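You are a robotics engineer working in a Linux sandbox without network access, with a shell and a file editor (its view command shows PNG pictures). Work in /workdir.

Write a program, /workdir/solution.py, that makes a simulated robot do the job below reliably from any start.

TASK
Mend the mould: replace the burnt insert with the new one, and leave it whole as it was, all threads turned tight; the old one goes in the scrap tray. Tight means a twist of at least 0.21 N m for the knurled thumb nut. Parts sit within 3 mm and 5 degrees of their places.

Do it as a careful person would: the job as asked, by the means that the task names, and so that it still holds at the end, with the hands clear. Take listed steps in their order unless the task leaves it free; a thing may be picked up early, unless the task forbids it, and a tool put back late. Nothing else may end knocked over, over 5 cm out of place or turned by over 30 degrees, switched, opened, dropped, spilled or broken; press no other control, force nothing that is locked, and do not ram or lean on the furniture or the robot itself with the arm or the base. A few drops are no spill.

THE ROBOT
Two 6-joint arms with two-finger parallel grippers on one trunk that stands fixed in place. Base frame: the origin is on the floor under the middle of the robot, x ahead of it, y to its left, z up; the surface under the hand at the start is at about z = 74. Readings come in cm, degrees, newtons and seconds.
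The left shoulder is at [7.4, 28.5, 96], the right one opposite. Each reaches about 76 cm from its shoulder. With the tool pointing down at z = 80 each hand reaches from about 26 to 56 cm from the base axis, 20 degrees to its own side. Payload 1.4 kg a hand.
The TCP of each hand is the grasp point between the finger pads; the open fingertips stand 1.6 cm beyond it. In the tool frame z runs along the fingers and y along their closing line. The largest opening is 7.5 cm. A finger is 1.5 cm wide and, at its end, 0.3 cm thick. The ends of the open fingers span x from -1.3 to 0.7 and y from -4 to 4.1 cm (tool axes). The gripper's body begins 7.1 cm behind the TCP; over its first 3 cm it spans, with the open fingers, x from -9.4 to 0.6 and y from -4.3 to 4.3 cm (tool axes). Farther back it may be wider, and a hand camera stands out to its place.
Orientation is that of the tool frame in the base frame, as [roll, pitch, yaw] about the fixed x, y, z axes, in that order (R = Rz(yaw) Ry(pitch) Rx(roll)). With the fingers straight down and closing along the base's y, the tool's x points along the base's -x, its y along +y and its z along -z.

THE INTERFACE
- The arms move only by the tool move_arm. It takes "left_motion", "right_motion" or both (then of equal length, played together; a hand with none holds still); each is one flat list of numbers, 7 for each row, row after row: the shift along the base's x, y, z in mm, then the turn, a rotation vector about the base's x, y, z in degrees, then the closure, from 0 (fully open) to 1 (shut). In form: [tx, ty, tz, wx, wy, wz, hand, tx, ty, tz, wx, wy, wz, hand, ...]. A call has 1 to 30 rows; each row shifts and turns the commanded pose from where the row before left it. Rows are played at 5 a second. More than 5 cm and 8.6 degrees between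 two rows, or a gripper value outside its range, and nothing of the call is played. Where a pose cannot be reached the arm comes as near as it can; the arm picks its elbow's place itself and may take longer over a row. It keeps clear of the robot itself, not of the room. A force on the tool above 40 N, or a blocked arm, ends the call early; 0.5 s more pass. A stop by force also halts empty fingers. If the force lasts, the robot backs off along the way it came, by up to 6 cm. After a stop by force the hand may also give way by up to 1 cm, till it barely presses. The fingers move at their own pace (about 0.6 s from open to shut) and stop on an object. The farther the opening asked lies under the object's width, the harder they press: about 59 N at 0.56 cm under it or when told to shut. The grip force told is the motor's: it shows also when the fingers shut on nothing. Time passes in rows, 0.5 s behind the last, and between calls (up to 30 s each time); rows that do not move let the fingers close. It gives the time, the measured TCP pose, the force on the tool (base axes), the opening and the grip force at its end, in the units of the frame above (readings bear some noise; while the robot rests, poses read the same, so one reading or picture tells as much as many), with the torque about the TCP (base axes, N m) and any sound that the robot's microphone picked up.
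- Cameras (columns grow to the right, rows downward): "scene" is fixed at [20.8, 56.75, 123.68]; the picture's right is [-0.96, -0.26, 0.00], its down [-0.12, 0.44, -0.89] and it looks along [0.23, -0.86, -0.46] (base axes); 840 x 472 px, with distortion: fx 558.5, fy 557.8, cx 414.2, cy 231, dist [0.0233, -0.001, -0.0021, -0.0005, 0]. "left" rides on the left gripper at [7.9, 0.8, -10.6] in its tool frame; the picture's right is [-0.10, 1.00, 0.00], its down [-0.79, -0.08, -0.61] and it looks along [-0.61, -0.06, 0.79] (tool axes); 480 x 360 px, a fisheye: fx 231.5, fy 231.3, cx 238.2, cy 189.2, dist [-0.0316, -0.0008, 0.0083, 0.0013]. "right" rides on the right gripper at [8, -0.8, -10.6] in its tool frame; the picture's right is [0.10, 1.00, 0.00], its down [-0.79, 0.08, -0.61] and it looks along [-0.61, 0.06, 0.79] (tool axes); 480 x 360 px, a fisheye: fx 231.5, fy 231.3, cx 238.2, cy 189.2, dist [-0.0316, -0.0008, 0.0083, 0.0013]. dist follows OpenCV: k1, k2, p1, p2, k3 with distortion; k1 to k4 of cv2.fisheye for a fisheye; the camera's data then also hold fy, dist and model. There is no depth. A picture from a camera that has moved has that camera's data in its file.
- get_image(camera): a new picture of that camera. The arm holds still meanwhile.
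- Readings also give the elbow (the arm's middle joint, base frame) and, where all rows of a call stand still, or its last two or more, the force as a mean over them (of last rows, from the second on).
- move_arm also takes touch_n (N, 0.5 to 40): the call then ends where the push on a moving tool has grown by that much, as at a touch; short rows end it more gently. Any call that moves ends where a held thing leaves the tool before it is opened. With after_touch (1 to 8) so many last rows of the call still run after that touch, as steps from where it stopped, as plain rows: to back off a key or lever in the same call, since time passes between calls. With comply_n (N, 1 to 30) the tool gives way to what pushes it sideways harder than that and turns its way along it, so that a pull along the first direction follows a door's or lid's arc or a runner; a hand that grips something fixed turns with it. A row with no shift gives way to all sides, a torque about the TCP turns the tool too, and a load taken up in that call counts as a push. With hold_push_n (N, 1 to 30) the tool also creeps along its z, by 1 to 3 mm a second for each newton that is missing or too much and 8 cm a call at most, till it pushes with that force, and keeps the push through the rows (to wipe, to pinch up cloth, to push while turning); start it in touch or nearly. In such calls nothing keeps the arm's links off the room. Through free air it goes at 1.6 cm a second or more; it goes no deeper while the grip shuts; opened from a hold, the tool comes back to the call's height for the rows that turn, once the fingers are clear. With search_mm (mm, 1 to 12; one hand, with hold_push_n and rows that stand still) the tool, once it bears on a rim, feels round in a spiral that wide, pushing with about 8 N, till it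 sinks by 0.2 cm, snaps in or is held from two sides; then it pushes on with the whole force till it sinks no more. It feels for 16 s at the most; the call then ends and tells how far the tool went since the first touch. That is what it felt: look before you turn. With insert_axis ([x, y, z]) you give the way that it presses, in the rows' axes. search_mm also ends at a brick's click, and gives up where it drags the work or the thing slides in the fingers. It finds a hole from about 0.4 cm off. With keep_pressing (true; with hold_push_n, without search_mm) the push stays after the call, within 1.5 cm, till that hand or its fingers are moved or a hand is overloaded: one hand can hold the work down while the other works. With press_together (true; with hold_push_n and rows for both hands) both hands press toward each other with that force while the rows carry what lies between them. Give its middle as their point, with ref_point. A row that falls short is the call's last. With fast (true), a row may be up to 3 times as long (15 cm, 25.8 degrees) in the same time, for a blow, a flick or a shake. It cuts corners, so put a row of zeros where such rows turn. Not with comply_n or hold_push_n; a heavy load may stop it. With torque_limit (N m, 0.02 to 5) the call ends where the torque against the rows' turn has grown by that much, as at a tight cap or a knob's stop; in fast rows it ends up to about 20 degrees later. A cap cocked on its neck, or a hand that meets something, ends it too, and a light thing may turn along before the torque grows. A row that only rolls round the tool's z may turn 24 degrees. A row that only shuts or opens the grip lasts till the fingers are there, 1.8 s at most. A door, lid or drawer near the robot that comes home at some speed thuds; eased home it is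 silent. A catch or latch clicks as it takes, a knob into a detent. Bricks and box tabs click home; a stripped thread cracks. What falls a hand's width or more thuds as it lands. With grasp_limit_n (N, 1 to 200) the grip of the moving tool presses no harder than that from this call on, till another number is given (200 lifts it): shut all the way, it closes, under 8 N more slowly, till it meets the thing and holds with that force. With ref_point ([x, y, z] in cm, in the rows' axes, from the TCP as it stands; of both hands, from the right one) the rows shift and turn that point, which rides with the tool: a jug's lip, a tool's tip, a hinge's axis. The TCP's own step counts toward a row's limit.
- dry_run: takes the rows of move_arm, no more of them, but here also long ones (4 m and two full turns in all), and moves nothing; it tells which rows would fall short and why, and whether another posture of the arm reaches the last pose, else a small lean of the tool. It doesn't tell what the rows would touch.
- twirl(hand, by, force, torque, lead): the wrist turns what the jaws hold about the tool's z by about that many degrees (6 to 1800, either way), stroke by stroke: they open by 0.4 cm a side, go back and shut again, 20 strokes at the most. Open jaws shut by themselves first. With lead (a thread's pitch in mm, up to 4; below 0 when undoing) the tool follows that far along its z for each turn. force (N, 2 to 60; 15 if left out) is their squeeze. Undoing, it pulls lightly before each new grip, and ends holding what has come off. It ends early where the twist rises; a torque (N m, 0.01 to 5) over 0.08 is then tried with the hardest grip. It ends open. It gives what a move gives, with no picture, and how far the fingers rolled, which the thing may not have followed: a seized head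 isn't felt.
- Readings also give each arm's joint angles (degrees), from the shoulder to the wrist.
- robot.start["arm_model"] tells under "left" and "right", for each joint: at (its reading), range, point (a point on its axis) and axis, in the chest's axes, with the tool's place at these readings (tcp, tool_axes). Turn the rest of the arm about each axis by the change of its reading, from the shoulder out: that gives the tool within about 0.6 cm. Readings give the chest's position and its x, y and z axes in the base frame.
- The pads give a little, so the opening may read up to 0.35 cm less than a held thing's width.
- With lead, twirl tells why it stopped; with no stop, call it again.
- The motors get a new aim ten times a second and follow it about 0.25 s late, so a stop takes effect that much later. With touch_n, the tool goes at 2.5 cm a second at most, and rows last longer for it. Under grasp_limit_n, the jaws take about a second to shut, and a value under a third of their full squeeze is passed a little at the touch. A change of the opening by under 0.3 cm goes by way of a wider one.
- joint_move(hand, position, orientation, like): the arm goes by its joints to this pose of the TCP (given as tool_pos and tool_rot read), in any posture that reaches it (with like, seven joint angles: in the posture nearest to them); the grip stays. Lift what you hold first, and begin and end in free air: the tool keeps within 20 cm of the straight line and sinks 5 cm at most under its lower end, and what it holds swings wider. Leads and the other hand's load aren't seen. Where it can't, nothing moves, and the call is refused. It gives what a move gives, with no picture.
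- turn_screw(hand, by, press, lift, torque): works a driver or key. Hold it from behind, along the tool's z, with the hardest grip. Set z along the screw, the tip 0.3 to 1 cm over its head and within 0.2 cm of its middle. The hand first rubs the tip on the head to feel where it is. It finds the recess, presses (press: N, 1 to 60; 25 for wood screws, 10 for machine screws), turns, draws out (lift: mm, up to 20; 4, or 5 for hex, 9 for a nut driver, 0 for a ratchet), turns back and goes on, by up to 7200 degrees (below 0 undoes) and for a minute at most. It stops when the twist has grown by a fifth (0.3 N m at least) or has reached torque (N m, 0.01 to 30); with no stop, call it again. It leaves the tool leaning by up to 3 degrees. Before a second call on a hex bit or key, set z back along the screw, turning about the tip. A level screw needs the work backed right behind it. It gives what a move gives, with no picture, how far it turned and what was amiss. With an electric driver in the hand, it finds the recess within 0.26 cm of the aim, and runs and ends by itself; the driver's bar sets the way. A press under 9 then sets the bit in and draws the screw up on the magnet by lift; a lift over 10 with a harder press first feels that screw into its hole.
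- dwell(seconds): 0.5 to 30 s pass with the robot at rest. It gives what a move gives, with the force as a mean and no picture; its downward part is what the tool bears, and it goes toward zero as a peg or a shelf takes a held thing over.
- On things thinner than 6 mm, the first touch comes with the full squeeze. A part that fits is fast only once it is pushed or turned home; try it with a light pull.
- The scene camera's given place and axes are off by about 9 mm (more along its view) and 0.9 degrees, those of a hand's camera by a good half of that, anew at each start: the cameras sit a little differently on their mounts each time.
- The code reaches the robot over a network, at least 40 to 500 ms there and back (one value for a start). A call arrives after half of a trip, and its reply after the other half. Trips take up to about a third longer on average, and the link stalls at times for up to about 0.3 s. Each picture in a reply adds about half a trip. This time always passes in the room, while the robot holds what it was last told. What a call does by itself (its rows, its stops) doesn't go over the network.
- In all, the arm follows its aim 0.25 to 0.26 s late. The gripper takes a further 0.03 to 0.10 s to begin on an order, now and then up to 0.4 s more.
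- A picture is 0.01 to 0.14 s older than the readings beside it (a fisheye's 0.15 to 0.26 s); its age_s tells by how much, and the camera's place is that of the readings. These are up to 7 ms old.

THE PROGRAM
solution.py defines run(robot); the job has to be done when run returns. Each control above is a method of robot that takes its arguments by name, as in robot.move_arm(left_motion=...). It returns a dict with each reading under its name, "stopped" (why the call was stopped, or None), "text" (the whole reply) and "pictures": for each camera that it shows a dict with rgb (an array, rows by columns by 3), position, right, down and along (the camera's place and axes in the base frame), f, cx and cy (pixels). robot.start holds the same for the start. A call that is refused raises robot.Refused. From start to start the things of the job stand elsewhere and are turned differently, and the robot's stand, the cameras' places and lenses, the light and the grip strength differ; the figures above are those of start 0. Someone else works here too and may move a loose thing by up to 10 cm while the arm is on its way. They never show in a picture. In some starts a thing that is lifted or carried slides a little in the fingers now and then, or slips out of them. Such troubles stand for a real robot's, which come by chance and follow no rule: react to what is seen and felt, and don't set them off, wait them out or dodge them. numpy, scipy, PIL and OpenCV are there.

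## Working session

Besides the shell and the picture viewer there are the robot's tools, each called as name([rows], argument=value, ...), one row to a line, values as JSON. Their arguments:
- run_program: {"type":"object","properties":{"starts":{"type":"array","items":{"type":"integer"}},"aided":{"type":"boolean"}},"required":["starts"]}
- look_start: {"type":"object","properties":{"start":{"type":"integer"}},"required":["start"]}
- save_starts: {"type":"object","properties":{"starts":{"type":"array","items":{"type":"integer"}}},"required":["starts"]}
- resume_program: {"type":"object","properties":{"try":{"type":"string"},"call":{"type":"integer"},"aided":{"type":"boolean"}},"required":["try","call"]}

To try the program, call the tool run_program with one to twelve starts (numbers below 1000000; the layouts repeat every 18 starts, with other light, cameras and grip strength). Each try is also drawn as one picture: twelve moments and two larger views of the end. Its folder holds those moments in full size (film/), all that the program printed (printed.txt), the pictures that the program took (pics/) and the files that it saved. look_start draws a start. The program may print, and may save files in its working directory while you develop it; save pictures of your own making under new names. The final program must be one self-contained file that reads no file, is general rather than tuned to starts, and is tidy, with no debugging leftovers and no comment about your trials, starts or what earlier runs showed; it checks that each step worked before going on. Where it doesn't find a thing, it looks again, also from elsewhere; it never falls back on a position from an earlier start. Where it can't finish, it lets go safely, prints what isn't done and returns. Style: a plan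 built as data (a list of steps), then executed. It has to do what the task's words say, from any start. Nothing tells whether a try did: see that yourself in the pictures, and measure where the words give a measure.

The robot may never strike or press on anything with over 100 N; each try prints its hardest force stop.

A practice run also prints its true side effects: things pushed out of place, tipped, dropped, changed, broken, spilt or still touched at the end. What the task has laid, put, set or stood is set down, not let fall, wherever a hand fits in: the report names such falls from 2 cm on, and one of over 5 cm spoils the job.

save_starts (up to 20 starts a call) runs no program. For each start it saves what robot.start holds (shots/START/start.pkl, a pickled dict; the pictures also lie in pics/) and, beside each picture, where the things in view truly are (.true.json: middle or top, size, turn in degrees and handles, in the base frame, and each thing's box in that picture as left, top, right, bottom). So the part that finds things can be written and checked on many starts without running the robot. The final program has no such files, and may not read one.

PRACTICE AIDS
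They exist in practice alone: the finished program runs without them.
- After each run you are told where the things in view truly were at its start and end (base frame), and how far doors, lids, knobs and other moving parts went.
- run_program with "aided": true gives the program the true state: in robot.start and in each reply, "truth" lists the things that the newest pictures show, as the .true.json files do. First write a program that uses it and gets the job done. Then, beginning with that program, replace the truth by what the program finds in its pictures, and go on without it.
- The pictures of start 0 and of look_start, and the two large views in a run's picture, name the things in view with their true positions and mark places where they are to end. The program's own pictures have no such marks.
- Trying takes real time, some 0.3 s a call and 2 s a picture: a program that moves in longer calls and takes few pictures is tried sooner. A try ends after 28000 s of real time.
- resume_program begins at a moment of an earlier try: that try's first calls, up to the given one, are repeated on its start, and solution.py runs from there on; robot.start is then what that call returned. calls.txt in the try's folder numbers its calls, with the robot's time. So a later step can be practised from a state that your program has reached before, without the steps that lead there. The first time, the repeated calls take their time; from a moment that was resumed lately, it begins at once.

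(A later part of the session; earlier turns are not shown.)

```bash
cd /workdir/dev; cat src/50_scene.py
```

```text
# ---------------------------------------------------------------- what is known of the bench

# How freely a fit may shift and turn a thing that is supposed to lie in some way.
ON_TABLE, NEAR_TABLE = (1, 1, 0.08, 0.3, 0.3, 8), (1, 1, 0.3, 0.8, 0.8, 8)
IN_PLACE, LYING = (0.06, 0.06, 0.5, 1.5, 1.5, 1.5), (1, 1, 0.15, 2, 2, 10)
ASKEW, WEDGED = (1, 1, 1, 10, 10, 10), (1, 1, 0.4, 10, 10, 10)
HANDICAPS = {LYING: 0.03, ASKEW: 0.03, WEDGED: 0.1}  # a freer fit finds more by chance
DULL = ("steel", "soot")
FAIR, PLAIN = 0.7, 0.85  # the grades of a find that counts, and of one that leaves no doubt


class Thing:
    """A part. pose is where it is believed to be, and grade, from 0 to 1, how well that is vouched
    for. home is its place in the mould's axes, and fitted tells that it sits in or on that.
    upset tells that it may lie any way up."""

    def __init__(self, name, shape, colour, home=None):
        self.name, self.shape, self.colour, self.home = name, shape, colour, home
        self.pose, self.grade, self.fitted, self.upset = None, 0.0, False, False

    @property
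    def found(self):
        return self.grade > 0

    def note(self, frame, fitted=False, grade=1.0):
        self.pose, self.fitted, self.grade = frame, fitted, grade

    def doubt(self):
        self.note(self.pose, grade=0.0)

    def lose(self):
        self.doubt()
        self.upset = True

    def pieces(self):
        return apply(self.pose, self.shape.pieces)


class Heights:
    """A height map of the bench, for keeping the hand and its load clear of things."""

    CELL, CORNER, SIZE = 0.25, np.array([5.0, -80.0]), (360, 580)
    FLOOR = np.dstack([*(np.indices(SIZE) * CELL + CORNER[:, None, None]), np.full(SIZE, TABLE_Z)])

    def __init__(self, things, unseen, margin, least=0.0):
        """Where no table was seen, something may stand that is the taller the wider it is."""
        depth = cv2.distanceTransform(unseen.astype(np.uint8), cv2.DIST_L2, 3) * self.CELL
        tops = TABLE_Z + np.maximum(np.minimum(3.5 + 1.8 * depth, 27) * unseen, least).astype(np.float32)
        pieces = [piece for thing in things for piece in thing.pieces()]
        drawn = np.zeros(self.SIZE, np.float32)
        for piece in sorted(pieces, key=lambda piece: piece[:, 2].max()):
            cv2.fillConvexPoly(drawn, self.outline(piece), max(piece[:, 2].max(), TABLE_Z + 0.3))
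        disc = cv2.getStructuringElement(cv2.MORPH_ELLIPSE, (2 * round(margin / self.CELL) + 1,) * 2)
        self.tops = cv2.dilate(np.maximum(tops, drawn), disc)

    @classmethod
    def cells(cls, points):
        cells = np.clip(np.round((points[..., :2] - cls.CORNER) / cls.CELL), 0, np.array(cls.SIZE) - 1).astype(int)
        return cells[..., 0], cells[..., 1]

    @classmethod
    def outline(cls, points):
        return cv2.convexHull(np.stack(cls.cells(points)[::-1], -1).astype(np.int32))

    def headroom(self, points):
        return (points[..., 2] - self.tops[self.cells(points)]).min(-1)

    def elbowroom(self, points):
        """The least level distance from points to anything that stands on the table."""
        bare = (self.tops < TABLE_Z + 0.2).astype(np.uint8)
        return cv2.distanceTransform(bare, cv2.DIST_L2, 3)[self.cells(points)].min(-1) * self.CELL


class Scene:
    """The things of the job, the part of the table that was seen to be bare, and the part that
    other things took up at first."""

    def __init__(self):
        self.mould, self.stand = Thing("mould", MOULD, "steel"), Thing("robot's stand", STAND, None)
        self.stand.pose = shift(z=TABLE_Z)
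        self.bar = Thing("clamp bar", BAR, "blue", shift(z=BAR_Z))
        self.nuts = [Thing(f"{name} nut", NUT, "brass", shift(0, end * STUD_Y, NUT_Z))
                     for name, end in (("right", -1), ("left", 1))]
        self.inserts = [Thing("insert", INSERT, "steel", pocket) for pocket in POCKETS]
        self.burnt, self.spare = Thing("burnt insert", BURNT, "soot"), Thing("new insert", INSERT, "steel")
        self.tray = Thing("scrap tray", TRAY, "red")
        self.bare, self.foreign = np.zeros(Heights.SIZE, bool), np.zeros(Heights.SIZE, bool)

    def everything(self):
        return [self.mould, self.bar, *self.nuts, *self.inserts, self.burnt, self.spare, self.tray]

    def things(self, but=()):
        return [thing for thing in self.everything() if thing.found and thing not in but]

    def named(self, name):
        return next(thing for thing in self.everything() if thing.name == name)

    def home(self, thing):
        return self.mould.pose @ thing.home

    def put_home(self, thing, rise=0.0):
        thing.note(self.home(thing) @ shift(z=rise), True)

    def at_home(self, thing):
        points = thing.shape.points
        return thing.fitted and (apply(thing.pose, points) - apply(self.home(thing), points))[:, 2].max() < 0.45

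    def ground(self, thing):
        """The height of the table, or of the tray's floor, under a thing."""
        if thing is not self.tray and self.tray.found:
            return TABLE_Z + 0.4 * (np.abs(apply(inverse(self.tray.pose), thing.pose[:3, 3])[:2]).max() < 6)
        return TABLE_Z

    def stands(self, thing):
        """Whether a thing stands upright on the table or in the tray."""
        return lean(thing.pose) < 4 and thing.pose[2, 3] < self.ground(thing) + 0.7

    def near_mould(self, place, reach=4.5):
        return (np.abs(apply(inverse(self.mould.pose), place)[:2]) - reach < (7.4, 15.2)).all()

    def heights(self, but, margin, least=0.0):
        things = [thing for thing in self.everything() if thing.pose is not None and thing not in but]
        return Heights([self.stand, *things], ~self.bare, margin, least)

    def set_mould(self, frame):
        self.mould.note(frame)
        for thing in (self.bar, *self.nuts, *self.inserts):
            self.put_home(thing)

    def mould_edges(self, view):
        """The visible edges of the mould and all that is fitted to it, in the mould's axes."""
        parts = [thing for thing in self.things() if thing.fitted or thing is self.mould]
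        return np.vstack([moved(inverse(self.mould.pose) @ part.pose,
                                part.shape.visible(part.pose, view.eye[:3, 3], self.things([part]))) for part in parts])

    def find_mould(self, view):
        """The mould as this view shows it, found by its blue bar, or None."""
        best = Fit(None)
        for at in self.patches(view, view.colours["blue"], BAR_Z + 1.5, 15, 400):
            points = view.on_level(at, TABLE_Z + BAR_Z + 1.5)
            self.set_mould(shift(*points[:, :2].mean(0), TABLE_Z) @ spin(direction(points) - 90))
            edges, (x, y, z, yaw) = self.mould_edges(view), grid(span(2, 0.5), span(9, 0.5), span(2, 1), span(4, 2)).T
            for _, start in best_poses(view, edges[::3], self.mould.pose @ shift(x, y, z) @ spin(yaw), 2.0, 6):
                fit = fit_edges([(view, lambda _: edges)], start, start, [3] * 3 + [5] * 3, (7, 5, 4, 3, 2, 1.5))
                best = max(best, fit, key=lambda fit: fit.merit)
        for thing in self.things():
            thing.note(None, grade=0.0)
        return best if best.share > 0.7 and best.count > 120 else None

    def sight_mould(self, view):
        """The known mould as this view shows it, or None."""
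        edges, frame, best = self.mould_edges(view), self.mould.pose, Fit(None)
        for swing, step in ((1.5, 0.5), (7.5, 0.75)):
            steps = grid([0], [0], span(swing / 6, 1), span(swing, step), span(swing, step), span(swing * 0.7, 2))
            poses = view.eye @ nudged(np.eye(4), steps) @ inverse(view.eye) @ frame
            for _, start in best_poses(view, edges[::2], poses, 1.5, 2 if swing < 2 else 4):
                fit = fit_edges([(view, lambda _: edges)], start, frame, [2] * 3 + [4] * 3)
                best = max(best, fit, key=lambda fit: fit.merit)
            if best.share > 0.72:
                break
        return best if best.share > 0.62 and best.count > 70 else None

    def spot_burnt(self, view):
        """Tell the burnt insert from the sound ones by its dark top. False if that is not clear."""
        tops = [view.pixels(apply(insert.pose, grid(span(1.3, 0.26) - 0.5, span(1.3, 0.26), [4])))
                for insert in self.inserts]
        light = np.array([np.median(view.lookup(view.rgb, at)[view.shows(at)].mean(1))
                          if view.shows(at).mean() > 0.5 else np.nan for at in tops])
        if np.isfinite(light).sum() < 3 or np.nanmin(light) > 0.5 * np.sort(light)[1]:
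            return False
        self.burnt.home = self.spare.home = self.inserts.pop(np.nanargmin(light)).home
        self.put_home(self.burnt)
        return True

    def covered(self, view, but=(), margin=2):
        return view.cover([piece for thing in self.things(but) for piece in thing.pieces()], margin)

    def map_table(self, view, held):
        """Note where this view shows that nothing unknown stands."""
        known = (view.colours["table"] | self.covered(view, [held], 4)) & view.free
        if held:
            known &= ~view.cover(held.pieces(), 3)
        steep = norm(Heights.FLOOR[..., :2] - view.eye[:2, 3]) < 1.5 * (view.eye[2, 3] - TABLE_Z)
        self.bare |= widened(view.lookup(known, view.pixels(Heights.FLOOR)) & steep, -2)

    @staticmethod
    def footprint(thing, frame, margin):
        outline = Heights.outline(apply(frame, thing.shape.points))
        return widened(cv2.fillConvexPoly(np.zeros(Heights.SIZE, np.uint8), outline, 1), margin)

    def shun(self, thing, frame):
        """Note that the table is not bare where the thing would stand at frame."""
        self.bare &= ~self.footprint(thing, frame, 4)

    def vacant(self, view, thing, frame):
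        """Whether the table looks bare where the thing would stand at frame."""
        at = view.pixels(Heights.FLOOR[self.footprint(thing, frame, 2)])
        seen = view.shows(at) & ~view.lookup(self.covered(view, margin=5), at)
        return (seen & ~view.lookup(view.colours["table"], at)).sum() * Heights.CELL ** 2 < 5

    @staticmethod
    def patches(view, mask, height, least, most):
        """The pixels of each patch of a mask that covers least to most cm2 at a height over the bench."""
        count, labels = cv2.connectedComponents((widened(widened(mask, -1), 2) & view.free).astype(np.uint8))
        found = []
        for label in np.flatnonzero(np.bincount(labels.ravel())[1:] > 25) + 1:
            at = np.argwhere(labels == label)[:, ::-1]
            points = view.on_level(at, TABLE_Z + height)
            area = cv2.contourArea(cv2.convexHull(points[:, :2].astype(np.float32)))
            x, y = points[:, :2].mean(0)
            if least < area < most and 17 < x < 75 and abs(y) < 70:
                found.append(at)
        return found

    def colour_share(self, view, thing, frame):
        """The share of the thing's colour in its outline at frame, or None if that is mostly hidden."""
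        points = apply(frame, thing.shape.filling)
        at = view.pixels(points)
        shown = view.shows(at) & ~hidden(points, view.eye[:3, 3], self.things([thing]))
        return view.lookup(view.colours[thing.colour], at[shown]).mean() if shown.mean() > 0.2 else None

    def likeness(self, view, thing, frame, taken):
        """How well a thing at frame fills a patch of its colour, from 0 to 1. taken are the pixels
        that other things account for."""
        outline = view.cover(apply(frame, thing.shape.pieces))
        round_about = widened(outline, 6) & ~widened(outline, 2) & view.free & ~taken
        alike = ~(view.colours["table"] | view.colours["red"]) if thing.colour in DULL else view.colours[thing.colour]
        spill = (alike & round_about).sum() / (round_about.sum() + 30)
        return (self.colour_share(view, thing, frame) or 0) * (1 - spill)

    @staticmethod
    def likely_poses(view, thing, frames, reach, keep):
        """The best supported poses within a level reach (across and along) of any of the frames."""
        slides, ranked = np.c_[grid(*[span(far, far / 5) for far in np.broadcast_to(reach, 2)]), np.zeros(121)], []
        for frame in frames:
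            edges = thing.shape.visible(frame, view.eye[:3, 3])
            poses = shift(*apply(spin(heading(frame)), slides).T) @ frame
            for support, start in best_poses(view, edges[::1 + len(edges) // 70], poses, 1.5, 1):
                at = view.pixels(apply(start, thing.shape.filling))
                inside = view.lookup(view.colours[thing.colour] | ~view.free, at).mean()
                ranked.append((support * inside, start))
        return [start for _, start in sorted(ranked, key=lambda entry: -entry[0])[:keep]]

    def best_fit(self, view, thing, starts, sigma, taken):
        """The best fit of a thing from several starts, with its grade from 0 to 1."""
        others, best = self.things([thing]), (0.0, None)
        for start in starts:
            edges = thing.shape.visible(start, view.eye[:3, 3], others)
            fit = fit_edges([(view, lambda _: edges)], start, start, sigma)
            if fit.share * fit.count / (fit.count + 3) > max(best[0] ** 2, 0.4):
                grade = np.sqrt(fit.share * fit.count / (fit.count + 3) * self.likeness(view, thing, fit.pose, taken))
                best = max(best, (grade, fit.pose), key=lambda entry: entry[0])
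        return best

    def rises(self, view, thing):
        """The likeliest poses of a part in or on its place in the mould."""
        home = self.home(thing)
        edges = thing.shape.visible(home, view.eye[:3, 3], self.things([thing]))
        poses = shift(z=np.arange(-0.2, 2.2, 0.05)) @ home
        return [home] + [frame for _, frame in best_poses(view, edges, poses, 1.2, 3)]

    def wedgings(self, thing):
        """Poses of an insert that lies any way up in or over its pocket."""
        frames = TUMBLES @ shift(*-thing.shape.middle)
        points = apply(frames, thing.shape.edges[:, :3])
        floor = np.where((np.abs(points[..., :2]) < (2.4, 1.7)).all(-1), 0, BLOCK_Z - SEAT_Z)
        return self.home(thing) @ shift(z=(floor - points[..., 2]).max(1)) @ frames

    def guesses(self, view, thing, taken, thorough):
        """Ways a thing may lie, in rounds with the likeliest first. Each guess is some poses to
        start from and their leeway."""
        shape, level = thing.shape, ON_TABLE if view.sure else NEAR_TABLE
        if thorough and thing.pose is not None:
            yaws = spin(np.zeros(1) if shape is NUT else span(8, 4))
            if self.stands(thing):
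                frames = shift(*thing.pose[:2, 3], self.ground(thing)) @ spin(heading(thing.pose)) @ yaws
                yield [(self.likely_poses(view, thing, frames, 1.2, 3), level)]
            elif thing.found and not thing.fitted:
                yield [(self.likely_poses(view, thing, thing.pose @ yaws, 1.2, 3), ASKEW)]
        vacancy = thorough and view.sure and thing.home is not None and not any(
            other.fitted and other.home is thing.home for other in self.things([thing]))
        if vacancy:
            yield [(self.rises(view, thing), IN_PLACE)]
        if vacancy and thing.upset and thing.colour in DULL and norm(gap(view.eye, self.home(thing))[:3]) < 27:
            yield [(self.likely_poses(view, thing, self.wedgings(thing), 1.2, 12), WEDGED)]
        size, reach = shape.extent[0] * shape.extent[1], 0.5 + 0.2 * shape.extent[:2]
        patches = self.patches(view, view.colours[thing.colour] & ~taken, shape.middle[2], 0.4 * size, 6 * size)
        patches = [view.on_level(at, TABLE_Z + shape.middle[2]) for at in patches]
        yield [(self.likely_poses(view, thing, self.placings(view, shape, patch), reach, 6), level)
               for patch in patches]
        if thorough and shape is not TRAY:
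            yield [(self.likely_poses(view, thing, self.placings(view, shape, patch, shape.falls), reach, 8),
                    ASKEW if self.near_mould(patch.mean(0)) else LYING) for patch in patches]

    def placings(self, view, shape, patch, falls=None):
        """Poses of a shape whose middle shows amid a patch of points: upright on the table, or else
        fallen in some ways, also on top of the mould."""
        yaws = np.arange(0, 90, 4) if shape is TRAY else np.arange(0, 360, 15)
        if shape is BAR:
            yaws = direction(patch) - 90 + np.array([-3, 0, 3])
        turns, levels = spin(yaws[:1] if shape is NUT else yaws), [0]
        if falls is not None:
            turns = np.vstack([turns, combined(spin(yaws), falls)])
            levels = (0, 2, 4, 6) if self.near_mould(patch.mean(0)) and shape in (NUT, BAR) else [0]
        frames = np.vstack([shape.grounded(turns, TABLE_Z + level) for level in levels])
        middles = apply(frames, shape.middle)
        seen = view.on_level(view.pixels(patch.mean(0, keepdims=True)), middles[:, 2])
        return shift(*(seen - middles).T) @ frames

    def accounted(self, view, thing):
        """The pixels in which another thing could be mistaken for this one."""
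        others = [other for other in self.things([thing, self.tray]) if thing.colour in DULL or other.colour == thing.colour]
        pieces = [piece for other in others for piece in other.pieces()]
        if thing.colour == "brass":
            pieces += list(apply(self.mould.pose, HOSE_NIPPLES))
        return view.cover(pieces, 2)

    def measure_rise(self, view, thing):
        """How far above its home in the mould the view shows a part, or None."""
        grade, frame = self.best_fit(view, thing, self.rises(view, thing), IN_PLACE, self.accounted(view, thing))
        return gap(self.home(thing), frame)[2] if grade > FAIR else None

    def unlikeliness(self, view, thing, frame):
        """How much speaks against a thing being at frame: it is partly out of view, sunk into the
        table, far from its last place, or where something else stood before."""
        points = apply(frame, thing.shape.filling)
        against = 0.4 * max(0.8 - view.shows(view.pixels(points)).mean(), 0) + max(TABLE_Z - 0.3 - points[:, 2].min(), 0)
        way = 0 if thing.pose is None else norm(frame[:3, 3] - thing.pose[:3, 3])
        return against + min(0.003 * way, 0.1) + 0.5 * max(self.foreign[Heights.cells(points)].mean() - 0.2, 0)

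    def locate(self, view, thing, thorough=True, least=FAIR):
        """Find a thing in a view; unless thorough, only if it stands plainly on the table.
        True if it is seen with more than the least grade."""
        taken, best = self.accounted(view, thing), (least, None, None)
        for guesses in self.guesses(view, thing, taken, thorough):
            for starts, leeway in guesses:
                grade, frame = self.best_fit(view, thing, starts, leeway, taken)
                if grade:
                    grade -= self.unlikeliness(view, thing, frame) + HANDICAPS.get(leeway, 0)
                    best = max(best, (grade, frame, leeway), key=lambda entry: entry[0])
            if best[0] > PLAIN and not thing.upset:
                break
        grade, frame, leeway = best
        if frame is None:
            return False
        if thing.shape is BAR and leeway is not IN_PLACE and not view.shows(view.pixels(apply(frame, BAR_ENDS))).all():
            # Seen only in part, the bar tells little of its place along its length.
            along = np.inf if thing.pose is None else (inverse(frame) @ thing.pose)[1, 3]
            frame, grade = frame @ shift(y=along if abs(along) < 1.6 else 0), min(grade, PLAIN - 0.07)
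        thing.note(frame, leeway is IN_PLACE, grade)
        return True

    def keep_track(self, view, held):
        """Doubt the loose things whose places look empty, and look out for those not plainly seen."""
        for thing in (self.tray, self.spare, self.bar, self.burnt, *self.nuts):
            if thing is held or thing.fitted or thing is self.burnt and thing.home is None:
                continue
            if thing.found and view.sure and norm(thing.pose[:3, 3] - view.eye[:3, 3]) < 35:
                share = self.colour_share(view, thing, thing.pose)
                if share is not None and share < 0.1:
                    thing.doubt()
            if thing.grade < PLAIN and not thing.upset:
                self.locate(view, thing, False, max(thing.grade, FAIR + 0.05))

    @staticmethod
    def measure_hold(view, arm):
        """See how the load lies between the fingers, where it can only slide down and swing about
        the pinch. True if seen."""
        shape, eye, pinch = arm.load.shape, view.eye, arm.tool @ inverse(PINCH)
        frame = shift(*pinch[:3, 3]) @ spin(heading(pinch))
        lying = inverse(frame) @ arm.tool @ arm.grasp
        view.eye = inverse(frame) @ arm.tool @ arm.mount
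        sights = [(view, lambda change: moved(lying, shape.visible(change @ lying, view.eye[:3, 3])))]
        drop, swing = grid(np.arange(-0.3, 1.25, 0.1), span(15, 1.5)).T
        still = np.eye(4)
        starts = best_poses(view, sights[0][1](still), shift(z=-drop) @ turn(1, swing), 1.2, 2)
        free = max((fit_edges(sights, start, still, (0.08, 0.15, 0.5, 1.0, 6, 1.0), (3, 2, 1.5))
                    for start in [still] + [start for _, start in starts]), key=lambda fit: fit.merit)
        firm = fit_edges(sights, still, still, (0.06, 0.15, 0.06, 1.0, 0.3, 1.0), (2, 1.5))
        view.eye = eye
        if max(free.share, firm.share) < 0.55:
            return False
        _, _, rise, _, swing, _ = gap(still, free.pose)
        slid = free.merit > firm.merit + 2 and (rise < 0.1 or arm.slid) and (abs(rise) > 0.2 or abs(swing) > 3.5)
        arm.hold = inverse(arm.tool) @ frame @ (free if slid else firm).pose @ lying
        if slid:
            arm.grasp = arm.hold
        return True
```

```bash
cd /workdir/dev; grep PULL ../runs/024_*/trace.txt | cut -c1-220 | head -70
```

```text
../runs/024_start316/trace.txt: 290.3 c131 PULL (0.35, 0.35) 0.7 ptp [0.12 0.74 0.08] x 0.06324027680913247 y 0.7425000956633276 F [9.1 2.5 3.4] [right nut true [53.0, -29.5, 81.1] yaw 29.0 tilt 0 est-true [-0.01 -0.01  
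../runs/024_start316/trace.txt: 315.4 c148 PULL (0, 0) 0.7 ptp [0.07 0.4  0.11] x -0.053003804832037815 y 0.4018566087590756 F [16.4  5.   2.2] [right nut true [52.5, -29.8, 80.9] yaw 27.0 tilt 0 est-true [ 0.   -0.02 -0
../runs/024_start316/trace.txt: 331.3 c160 PULL (-0.3, 0.35) 1.0 ptp [0.68 1.42 0.08] x 0.677243066962177 y 1.424541449170789 F [8.1 1.2 2.1] [right nut true [52.3, -30.0, 81.2] yaw 26.0 tilt 0 est-true [ 0.02  0.07 -0.0
../runs/024_start316/trace.txt: 363.8 c180 PULL (0, 0) 1.0 ptp [0.04 0.4  0.05] x -0.03507309616724541 y 0.39877984418508206 F [13.7  4.9  2.5] [right nut true [52.5, -29.8, 80.9] yaw 27.0 tilt 0 est-true [ 0.   -0.03 -0
../runs/024_start316/trace.txt: 388.4 c196 PULL (0.25, -0.2) 0.7 ptp [0.13 0.91 0.06] x 0.062072148043306186 y 0.9118052944031874 F [5.5 0.2 2.6] [right nut true [52.8, -30.3, 81.2] yaw 26.0 tilt 0 est-true [ 0.06  0.04 
../runs/024_start316/trace.txt: 404.0 c208 PULL (-0.2, -0.2) 1.0 ptp [0.75 1.46 0.09] x 0.74699923527983 y 1.459726226712121 F [9.2 1.1 2. ] [right nut true [52.4, -30.5, 81.1] yaw 26.0 tilt 0 est-true [0.04 0.05 0.03] l
../runs/024_start316/trace.txt: 667.1 c325 PULL (0.35, 0.35) 0.7 ptp [0.9  0.42 0.26] x 0.7626978663057002 y 0.42177780062199677 F [8.4 4.7 2. ] [left nut true [52.5, -4.2, 80.9] yaw 48.0 tilt 0 est-true [-0.    0.27 -0.
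../runs/024_start316/trace.txt: 689.9 c341 PULL (0, 0) 0.7 ptp [0.21 0.31 0.08] x 0.11170407364578239 y 0.3099195865433373 F [12.3  7.1  1.4] [left nut true [52.5, -4.2, 80.9] yaw 48.0 tilt 0 est-true [ 0.    0.21 -0.09]
../runs/024_start316/trace.txt: 705.5 c353 PULL (-0.3, 0.35) 1.0 ptp [0.98 1.38 0.05] x 0.9761662216626732 y 1.3828993350948116 F [3.  2.1 1.6] [left nut true [52.3, -4.4, 81.2] yaw 48.0 tilt 0 est-true [-0.04  0.22 -0.1
../runs/024_start316/trace.txt: 736.2 c373 PULL (0, 0) 1.0 ptp [0.18 0.34 0.06] x 0.10286598494371191 y 0.34280025664024283 F [11.9  5.9  0.6] [left nut true [52.5, -4.2, 80.9] yaw 49.0 tilt 0 est-true [ 0.    0.23 -0.09
../runs/024_start316/trace.txt: 754.8 c387 PULL (0.25, -0.2) 0.7 ptp [0.43 0.68 0.1 ] x 0.4257962999700382 y 0.6754344832913279 F [9.4 3.3 1. ] [left nut true [52.8, -4.9, 81.2] yaw 49.0 tilt 1 est-true [-0.04  0.29 -0.1
../runs/024_start316/trace.txt: 774.0 c401 PULL (-0.2, -0.2) 1.0 ptp [1.24 1.3  0.07] x 1.240731574788093 y 1.3025964184395478 F [6.5 2.7 2.2] [left nut true [52.3, -5.1, 81.2] yaw 48.0 tilt 1 est-true [ 0.02  0.34 -0.18
../runs/024_start317/trace.txt: 250.4 c121 PULL (0.35, 0.35) 0.7 ptp [0.18 0.45 0.05] x 0.07743537027373293 y 0.3588456423722235 F [6. 2. 3.] [right nut true [47.8, -24.3, 81.1] yaw 41.0 tilt 1 est-true [ 0.    0.02 -0.0
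../runs/024_start317/trace.txt: 281.7 c142 PULL (0, 0) 0.7 ptp [0.14 0.35 0.06] x -0.004881352137161343 y 0.34827233872095675 F [9.5 5.2 2.4] [right nut true [47.5, -24.8, 80.9] yaw 36.0 tilt 0 est-true [ 0.02 -0.09 -0.0
../runs/024_start317/trace.txt: 328.0 c168 PULL (-0.3, 0.35) 1.0 ptp [0.07 0.28 0.14] x -0.05635699903778857 y 0.2777688437532255 F [12.8  5.1  3.3] [right nut true [47.5, -24.8, 80.9] yaw 33.0 tilt 0 est-true [ 0.04 -0.
../runs/024_start318/trace.txt: 268.8 c122 PULL (0.35, 0.35) 0.7 ptp [0.15 0.85 0.07] x 0.01497713640740983 y 0.847304257271901 F [5.9 0.8 2.2] [right nut true [47.8, -24.6, 81.1] yaw 31.0 tilt 1 est-true [ 0.09 -0.03  0
../runs/024_start318/trace.txt: 291.1 c138 PULL (0, 0) 0.7 ptp [0.1  0.32 0.04] x -0.008091814047837431 y 0.31725435720584727 F [10.   5.8  2.6] [right nut true [47.5, -24.8, 80.9] yaw 32.0 tilt 0 est-true [ 0.02 -0.05 -
../runs/024_start318/trace.txt: 310.4 c152 PULL (-0.3, 0.35) 1.0 ptp [0.44 1.46 0.04] x 0.4025599979736896 y 1.4607842413350554 F [3.1 2.7 1.9] [right nut true [47.2, -25.0, 81.1] yaw 32.0 tilt 0 est-true [0.08 0.06 0.04
../runs/024_start318/trace.txt: 339.3 c170 PULL (0, 0) 1.0 ptp [0.04 0.41 0.08] x 0.009622087794582512 y 0.4110541977385971 F [11.6  6.2  2.9] [right nut true [47.5, -24.8, 80.9] yaw 32.0 tilt 0 est-true [ 0.02 -0.03 -0.
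../runs/024_start318/trace.txt: 364.0 c186 PULL (0.25, -0.2) 0.7 ptp [0.36 0.42 0.26] x 0.15729849329401446 y 0.36440411110034177 F [5.8 4.4 2.9] [right nut true [47.5, -24.8, 80.9] yaw 32.0 tilt 0 est-true [ 0.02 -0.01 
../runs/024_start318/trace.txt: 379.8 c198 PULL (-0.2, -0.2) 1.0 ptp [0.52 1.47 0.03] x 0.5239104302334923 y 1.4734159458693377 F [4.9 2.9 3.3] [right nut true [47.2, -25.4, 81.1] yaw 33.0 tilt 0 est-true [ 0.1  -0.1   0
../runs/024_start318/trace.txt: 620.2 c304 PULL (0.35, 0.35) 0.7 ptp [0.47 0.8  0.07] x 0.4679603327479285 y 0.8038352607165924 F [3.8 5.1 3.6] [left nut true [47.8, 1.0, 81.1] yaw -60.0 tilt 0 est-true [-0.03 -0.06  0.0
../runs/024_start318/trace.txt: 653.4 c325 PULL (0, 0) 0.7 ptp [0.26 0.28 0.02] x 0.1796963596968837 y 0.2730622507488567 F [8.1 6.3 2.9] [left nut true [47.5, 0.8, 80.9] yaw -63.0 tilt 0 est-true [-0.1  -0.06  0.03] lea
../runs/024_start318/trace.txt: 678.8 c341 PULL (-0.3, 0.35) 1.0 ptp [1.44 1.14 0.28] x 1.4389287249629348 y 1.1365526449098857 F [6.4 7.7 3.7] [left nut true [47.5, 0.8, 80.9] yaw -63.0 tilt 0 est-true [-0.13 -0.05  0.0
../runs/024_start318/trace.txt: 718.6 c364 PULL (0, 0) 1.0 ptp [0.28 0.31 0.05] x 0.14978849403524208 y 0.30182690753003216 F [11.4 11.   3.3] [left nut true [47.5, 0.8, 80.9] yaw -64.0 tilt 0 est-true [-0.11 -0.07  0.02
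../runs/024_start318/trace.txt: 734.1 c376 PULL (0.25, -0.2) 0.7 ptp [0.46 0.45 0.14] x 0.45950874762834815 y 0.4514043479156433 F [9.5 9.7 3.3] [left nut true [47.9, 0.6, 81.2] yaw -64.0 tilt 0 est-true [-0.14 -0.06  0.
../runs/024_start318/trace.txt: 756.3 c391 PULL (-0.2, -0.2) 1.0 ptp [1.03 0.58 0.17] x 1.0344438304859906 y 0.41373152608251695 F [ 5.4 10.4  1.3] [left nut true [47.5, 0.8, 80.9] yaw -64.0 tilt 0 est-true [-0.12 -0.07 
../runs/024_start319/trace.txt: 256.6 c126 PULL (0.35, 0.35) 0.7 ptp [0.28 0.54 0.08] x 0.2193146935187258 y 0.5360269239951787 F [4.9 3.1 2.4] [right nut true [47.8, -14.7, 81.1] yaw 47.0 tilt 0 est-true [ 0.03 -0.01  0
../runs/024_start319/trace.txt: 283.9 c146 PULL (0, 0) 0.7 ptp [0.19 0.33 0.09] x 0.0573330548093125 y 0.32653682169799225 F [11.3  6.9  2.2] [right nut true [47.5, -14.8, 80.9] yaw 47.0 tilt 0 est-true [ 0.02 -0.01 -0.1
../runs/024_start319/trace.txt: 309.7 c163 PULL (-0.3, 0.35) 1.0 ptp [0.59 1.2  0.08] x 0.5939009529775561 y 1.2034104497678602 F [7.5 2.9 2.2] [right nut true [47.2, -15.0, 81.2] yaw 46.0 tilt 1 est-true [-0.05  0.07 -0
../runs/024_start319/trace.txt: 329.9 c179 PULL (0, 0) 1.0 ptp [0.22 0.35 0.02] x 0.08804491971322648 y 0.3496767578539437 F [11.4  8.2  2.2] [right nut true [47.5, -14.8, 80.9] yaw 47.0 tilt 0 est-true [ 0.02  0.04 -0.2
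../runs/024_start319/trace.txt: 366.5 c202 PULL (0.25, -0.2) 0.7 ptp [0.17 0.4  0.06] x 0.12125296628696702 y 0.4003323528669043 F [3.8 2.8 4.3] [right nut true [47.6, -15.0, 81.1] yaw 47.0 tilt 0 est-true [ 0.1  -0.06 -
../runs/024_start319/trace.txt: 382.5 c215 PULL (-0.2, -0.2) 1.0 ptp [0.55 1.3  0.06] x 0.5474307963210805 y 1.3004361327035863 F [5.5 3.5 2.8] [right nut true [47.1, -15.3, 81.2] yaw 47.0 tilt 0 est-true [ 0.14 -0.06 -0
../runs/024_start319/trace.txt: 591.5 c309 PULL (0.35, 0.35) 0.7 ptp [0.12 0.66 0.07] x 0.1197725466470203 y 0.6595228193881564 F [5.2 2.  3.5] [left nut true [47.9, 10.9, 81.1] yaw 23.0 tilt 0 est-true [-0.02 -0.02  0.0
../runs/024_start319/trace.txt: 617.4 c328 PULL (0, 0) 0.7 ptp [0.18 0.28 0.08] x 0.0851811230477324 y 0.2761450173962672 F [11.6  6.4  1.2] [left nut true [47.5, 10.8, 80.9] yaw 24.0 tilt 0 est-true [-0.01 -0.02 -0.03] 
../runs/024_start319/trace.txt: 634.2 c341 PULL (-0.3, 0.35) 1.0 ptp [0.81 1.5  0.05] x 0.8127071721124608 y 1.4995409399702275 F [4.9 2.9 2.5] [left nut true [47.2, 10.5, 81.2] yaw 24.0 tilt 1 est-true [-0.04 -0.02 -0.0
../runs/024_start319/trace.txt: 663.1 c361 PULL (0, 0) 1.0 ptp [0.15 0.37 0.09] x 0.14623006451188303 y 0.36811439768484533 F [11.6  4.5  3. ] [left nut true [47.5, 10.8, 80.9] yaw 24.0 tilt 0 est-true [-0.01  0.01 -0.08
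../runs/024_start319/trace.txt: 682.1 c375 PULL (0.25, -0.2) 0.7 ptp [0.29 0.81 0.07] x 0.23545163062738084 y 0.8108069201952972 F [7.6 2.4 1.9] [left nut true [47.7, 10.1, 81.2] yaw 25.0 tilt 1 est-true [ 0.02  0.08 -0.
../runs/024_start319/trace.txt: 705.1 c391 PULL (-0.2, -0.2) 1.0 ptp [0.93 1.41 0.08] x 0.9312665522449777 y 1.407985377672464 F [7.4 2.8 1.9] [left nut true [47.3, 10.0, 81.2] yaw 25.0 tilt 1 est-true [-0.04 -0.03 -0.06
../runs/024_start320/trace.txt: 259.4 c122 PULL (0.35, 0.35) 0.7 ptp [0.19 0.68 0.06] x 0.0998481848927355 y 0.6799531391362557 F [7.  2.2 2.4] [right nut true [47.9, -19.4, 81.1] yaw 56.0 tilt 0 est-true [ 0.   -0.04  0
../runs/024_start320/trace.txt: 279.6 c138 PULL (0, 0) 0.7 ptp [0.09 0.32 0.08] x 0.041475474158424674 y 0.3168914743169182 F [9.7 4.9 2.9] [right nut true [47.5, -19.8, 80.9] yaw 57.0 tilt 0 est-true [ 0.   -0.02 -0.13]
../runs/024_start320/trace.txt: 294.2 c150 PULL (-0.3, 0.35) 1.0 ptp [0.58 0.9  0.62] x 0.16983136505719898 y 0.5988095662574295 F [4.6 3.4 4. ] [right nut true [46.6, -19.0, 80.5] yaw 57.0 tilt 2 est-true [ 0.04  0.05 -
../runs/024_start320/trace.txt: 318.0 c167 PULL (0, 0) 1.0 ptp [0.11 0.39 0.07] x 0.07010108505406265 y 0.3896638950076934 F [12.4  8.7  1.6] [right nut true [47.5, -19.8, 80.9] yaw 57.0 tilt 0 est-true [-0.   -0.   -0.1
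../runs/024_start320/trace.txt: 331.9 c179 PULL (0.25, -0.2) 0.7 ptp [0.3  0.36 0.27] x 0.07143988062809825 y 0.31919514153967654 F [6.  5.5 2.5] [right nut true [47.5, -19.8, 80.9] yaw 57.0 tilt 0 est-true [ 0.05 -0.02 
../runs/024_start320/trace.txt: 346.3 c191 PULL (-0.2, -0.2) 1.0 ptp [0.44 1.26 0.04] x 0.31317296594598076 y 1.2624854879969263 F [3.9 2.2 3.3] [right nut true [47.3, -20.4, 81.1] yaw 57.0 tilt 1 est-true [ 0.05 -0.03 -
../runs/024_start320/trace.txt: 563.8 c286 PULL (0.35, 0.35) 0.7 ptp [0.27 0.76 0.1 ] x 0.2695095308440898 y 0.7616358459173416 F [5.8 2.8 1.8] [left nut true [47.9, 5.9, 81.2] yaw 24.0 tilt 0 est-true [ 0.    0.01 -0.03
../runs/024_start320/trace.txt: 585.3 c302 PULL (0, 0) 0.7 ptp [0.21 0.32 0.05] x 0.20935272104421188 y 0.315742809641157 F [8.3 5.7 2.2] [left nut true [47.5, 5.8, 80.9] yaw 24.0 tilt 0 est-true [-0.01 -0.02 -0.01] lean
../runs/024_start320/trace.txt: 600.0 c314 PULL (-0.3, 0.35) 1.0 ptp [0.8  1.36 0.06] x 0.8045862884570738 y 1.3633503161050156 F [6.7 2.  2.2] [left nut true [47.5, 5.8, 80.9] yaw 24.0 tilt 0 est-true [-0.01 -0.03 -0.  
../runs/024_start320/trace.txt: 622.2 c330 PULL (0, 0) 1.0 ptp [0.31 0.42 0.12] x 0.3143008997796457 y 0.42101701243056233 F [16.2  4.5  2.7] [left nut true [47.5, 5.8, 80.9] yaw 24.0 tilt 0 est-true [-0.01 -0.02 -0.01] 
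../runs/024_start320/trace.txt: 636.1 c342 PULL (0.25, -0.2) 0.7 ptp [0.35 0.66 0.07] x 0.3190819770629929 y 0.6640750709827721 F [4.1 1.1 2.5] [left nut true [47.8, 5.4, 81.2] yaw 23.0 tilt 1 est-true [ 0.02  0.03 -0.05
../runs/024_start320/trace.txt: 650.5 c354 PULL (-0.2, -0.2) 1.0 ptp [0.36 0.36 0.06] x 0.3574014068775355 y 0.35818742650626234 F [11.9  7.9  2.1] [left nut true [47.5, 5.8, 80.9] yaw 24.0 tilt 0 est-true [-0.02 -0.02  
../runs/024_start323/trace.txt: 263.3 c126 PULL (0.35, 0.35) 0.7 ptp [0.13 0.81 0.07] x 0.03352290395682189 y 0.809698279688682 F [9.2 0.9 1.6] [right nut true [53.0, -29.7, 81.1] yaw 32.0 tilt 0 est-true [-0.03  0.04  0
../runs/024_start323/trace.txt: 285.4 c143 PULL (0, 0) 0.7 ptp [0.06 0.38 0.08] x 0.0005982736099241492 y 0.3781129664163352 F [13.5  3.2  2. ] [right nut true [52.5, -29.8, 80.9] yaw 28.0 tilt 0 est-true [-0.   -0.11 -0
../runs/024_start323/trace.txt: 315.4 c162 PULL (-0.3, 0.35) 1.0 ptp [1.08 0.98 0.37] x 1.0778269480410572 y 0.5352459822256819 F [7.4 3.1 4.1] [right nut true [52.0, -28.7, 80.7] yaw 28.0 tilt 2 est-true [-0.01 -0.03  0
../runs/024_start323/trace.txt: 337.8 c179 PULL (0, 0) 1.0 ptp [0.11 0.4  0.09] x 0.025642443477451593 y 0.4030645976068321 F [11.9  6.3  3.4] [right nut true [52.5, -29.8, 80.9] yaw 24.0 tilt 0 est-true [ 0.   -0.14 -0.
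../runs/024_start323/trace.txt: 384.1 c205 PULL (0.25, -0.2) 0.7 ptp [0.05 0.31 0.06] x -0.012535140325688587 y 0.30968713906107226 F [10.7  2.6  3.7] [right nut true [52.5, -29.8, 80.9] yaw 22.0 tilt 0 est-true [-0.01 -
../runs/024_start323/trace.txt: 431.1 c231 PULL (-0.2, -0.2) 1.0 ptp [0.04 0.39 0.04] x 0.02133970371657057 y 0.39004632847219867 F [10.1  4.   1.6] [right nut true [52.5, -29.8, 80.9] yaw 23.0 tilt 0 est-true [ 0.03 -0.
```

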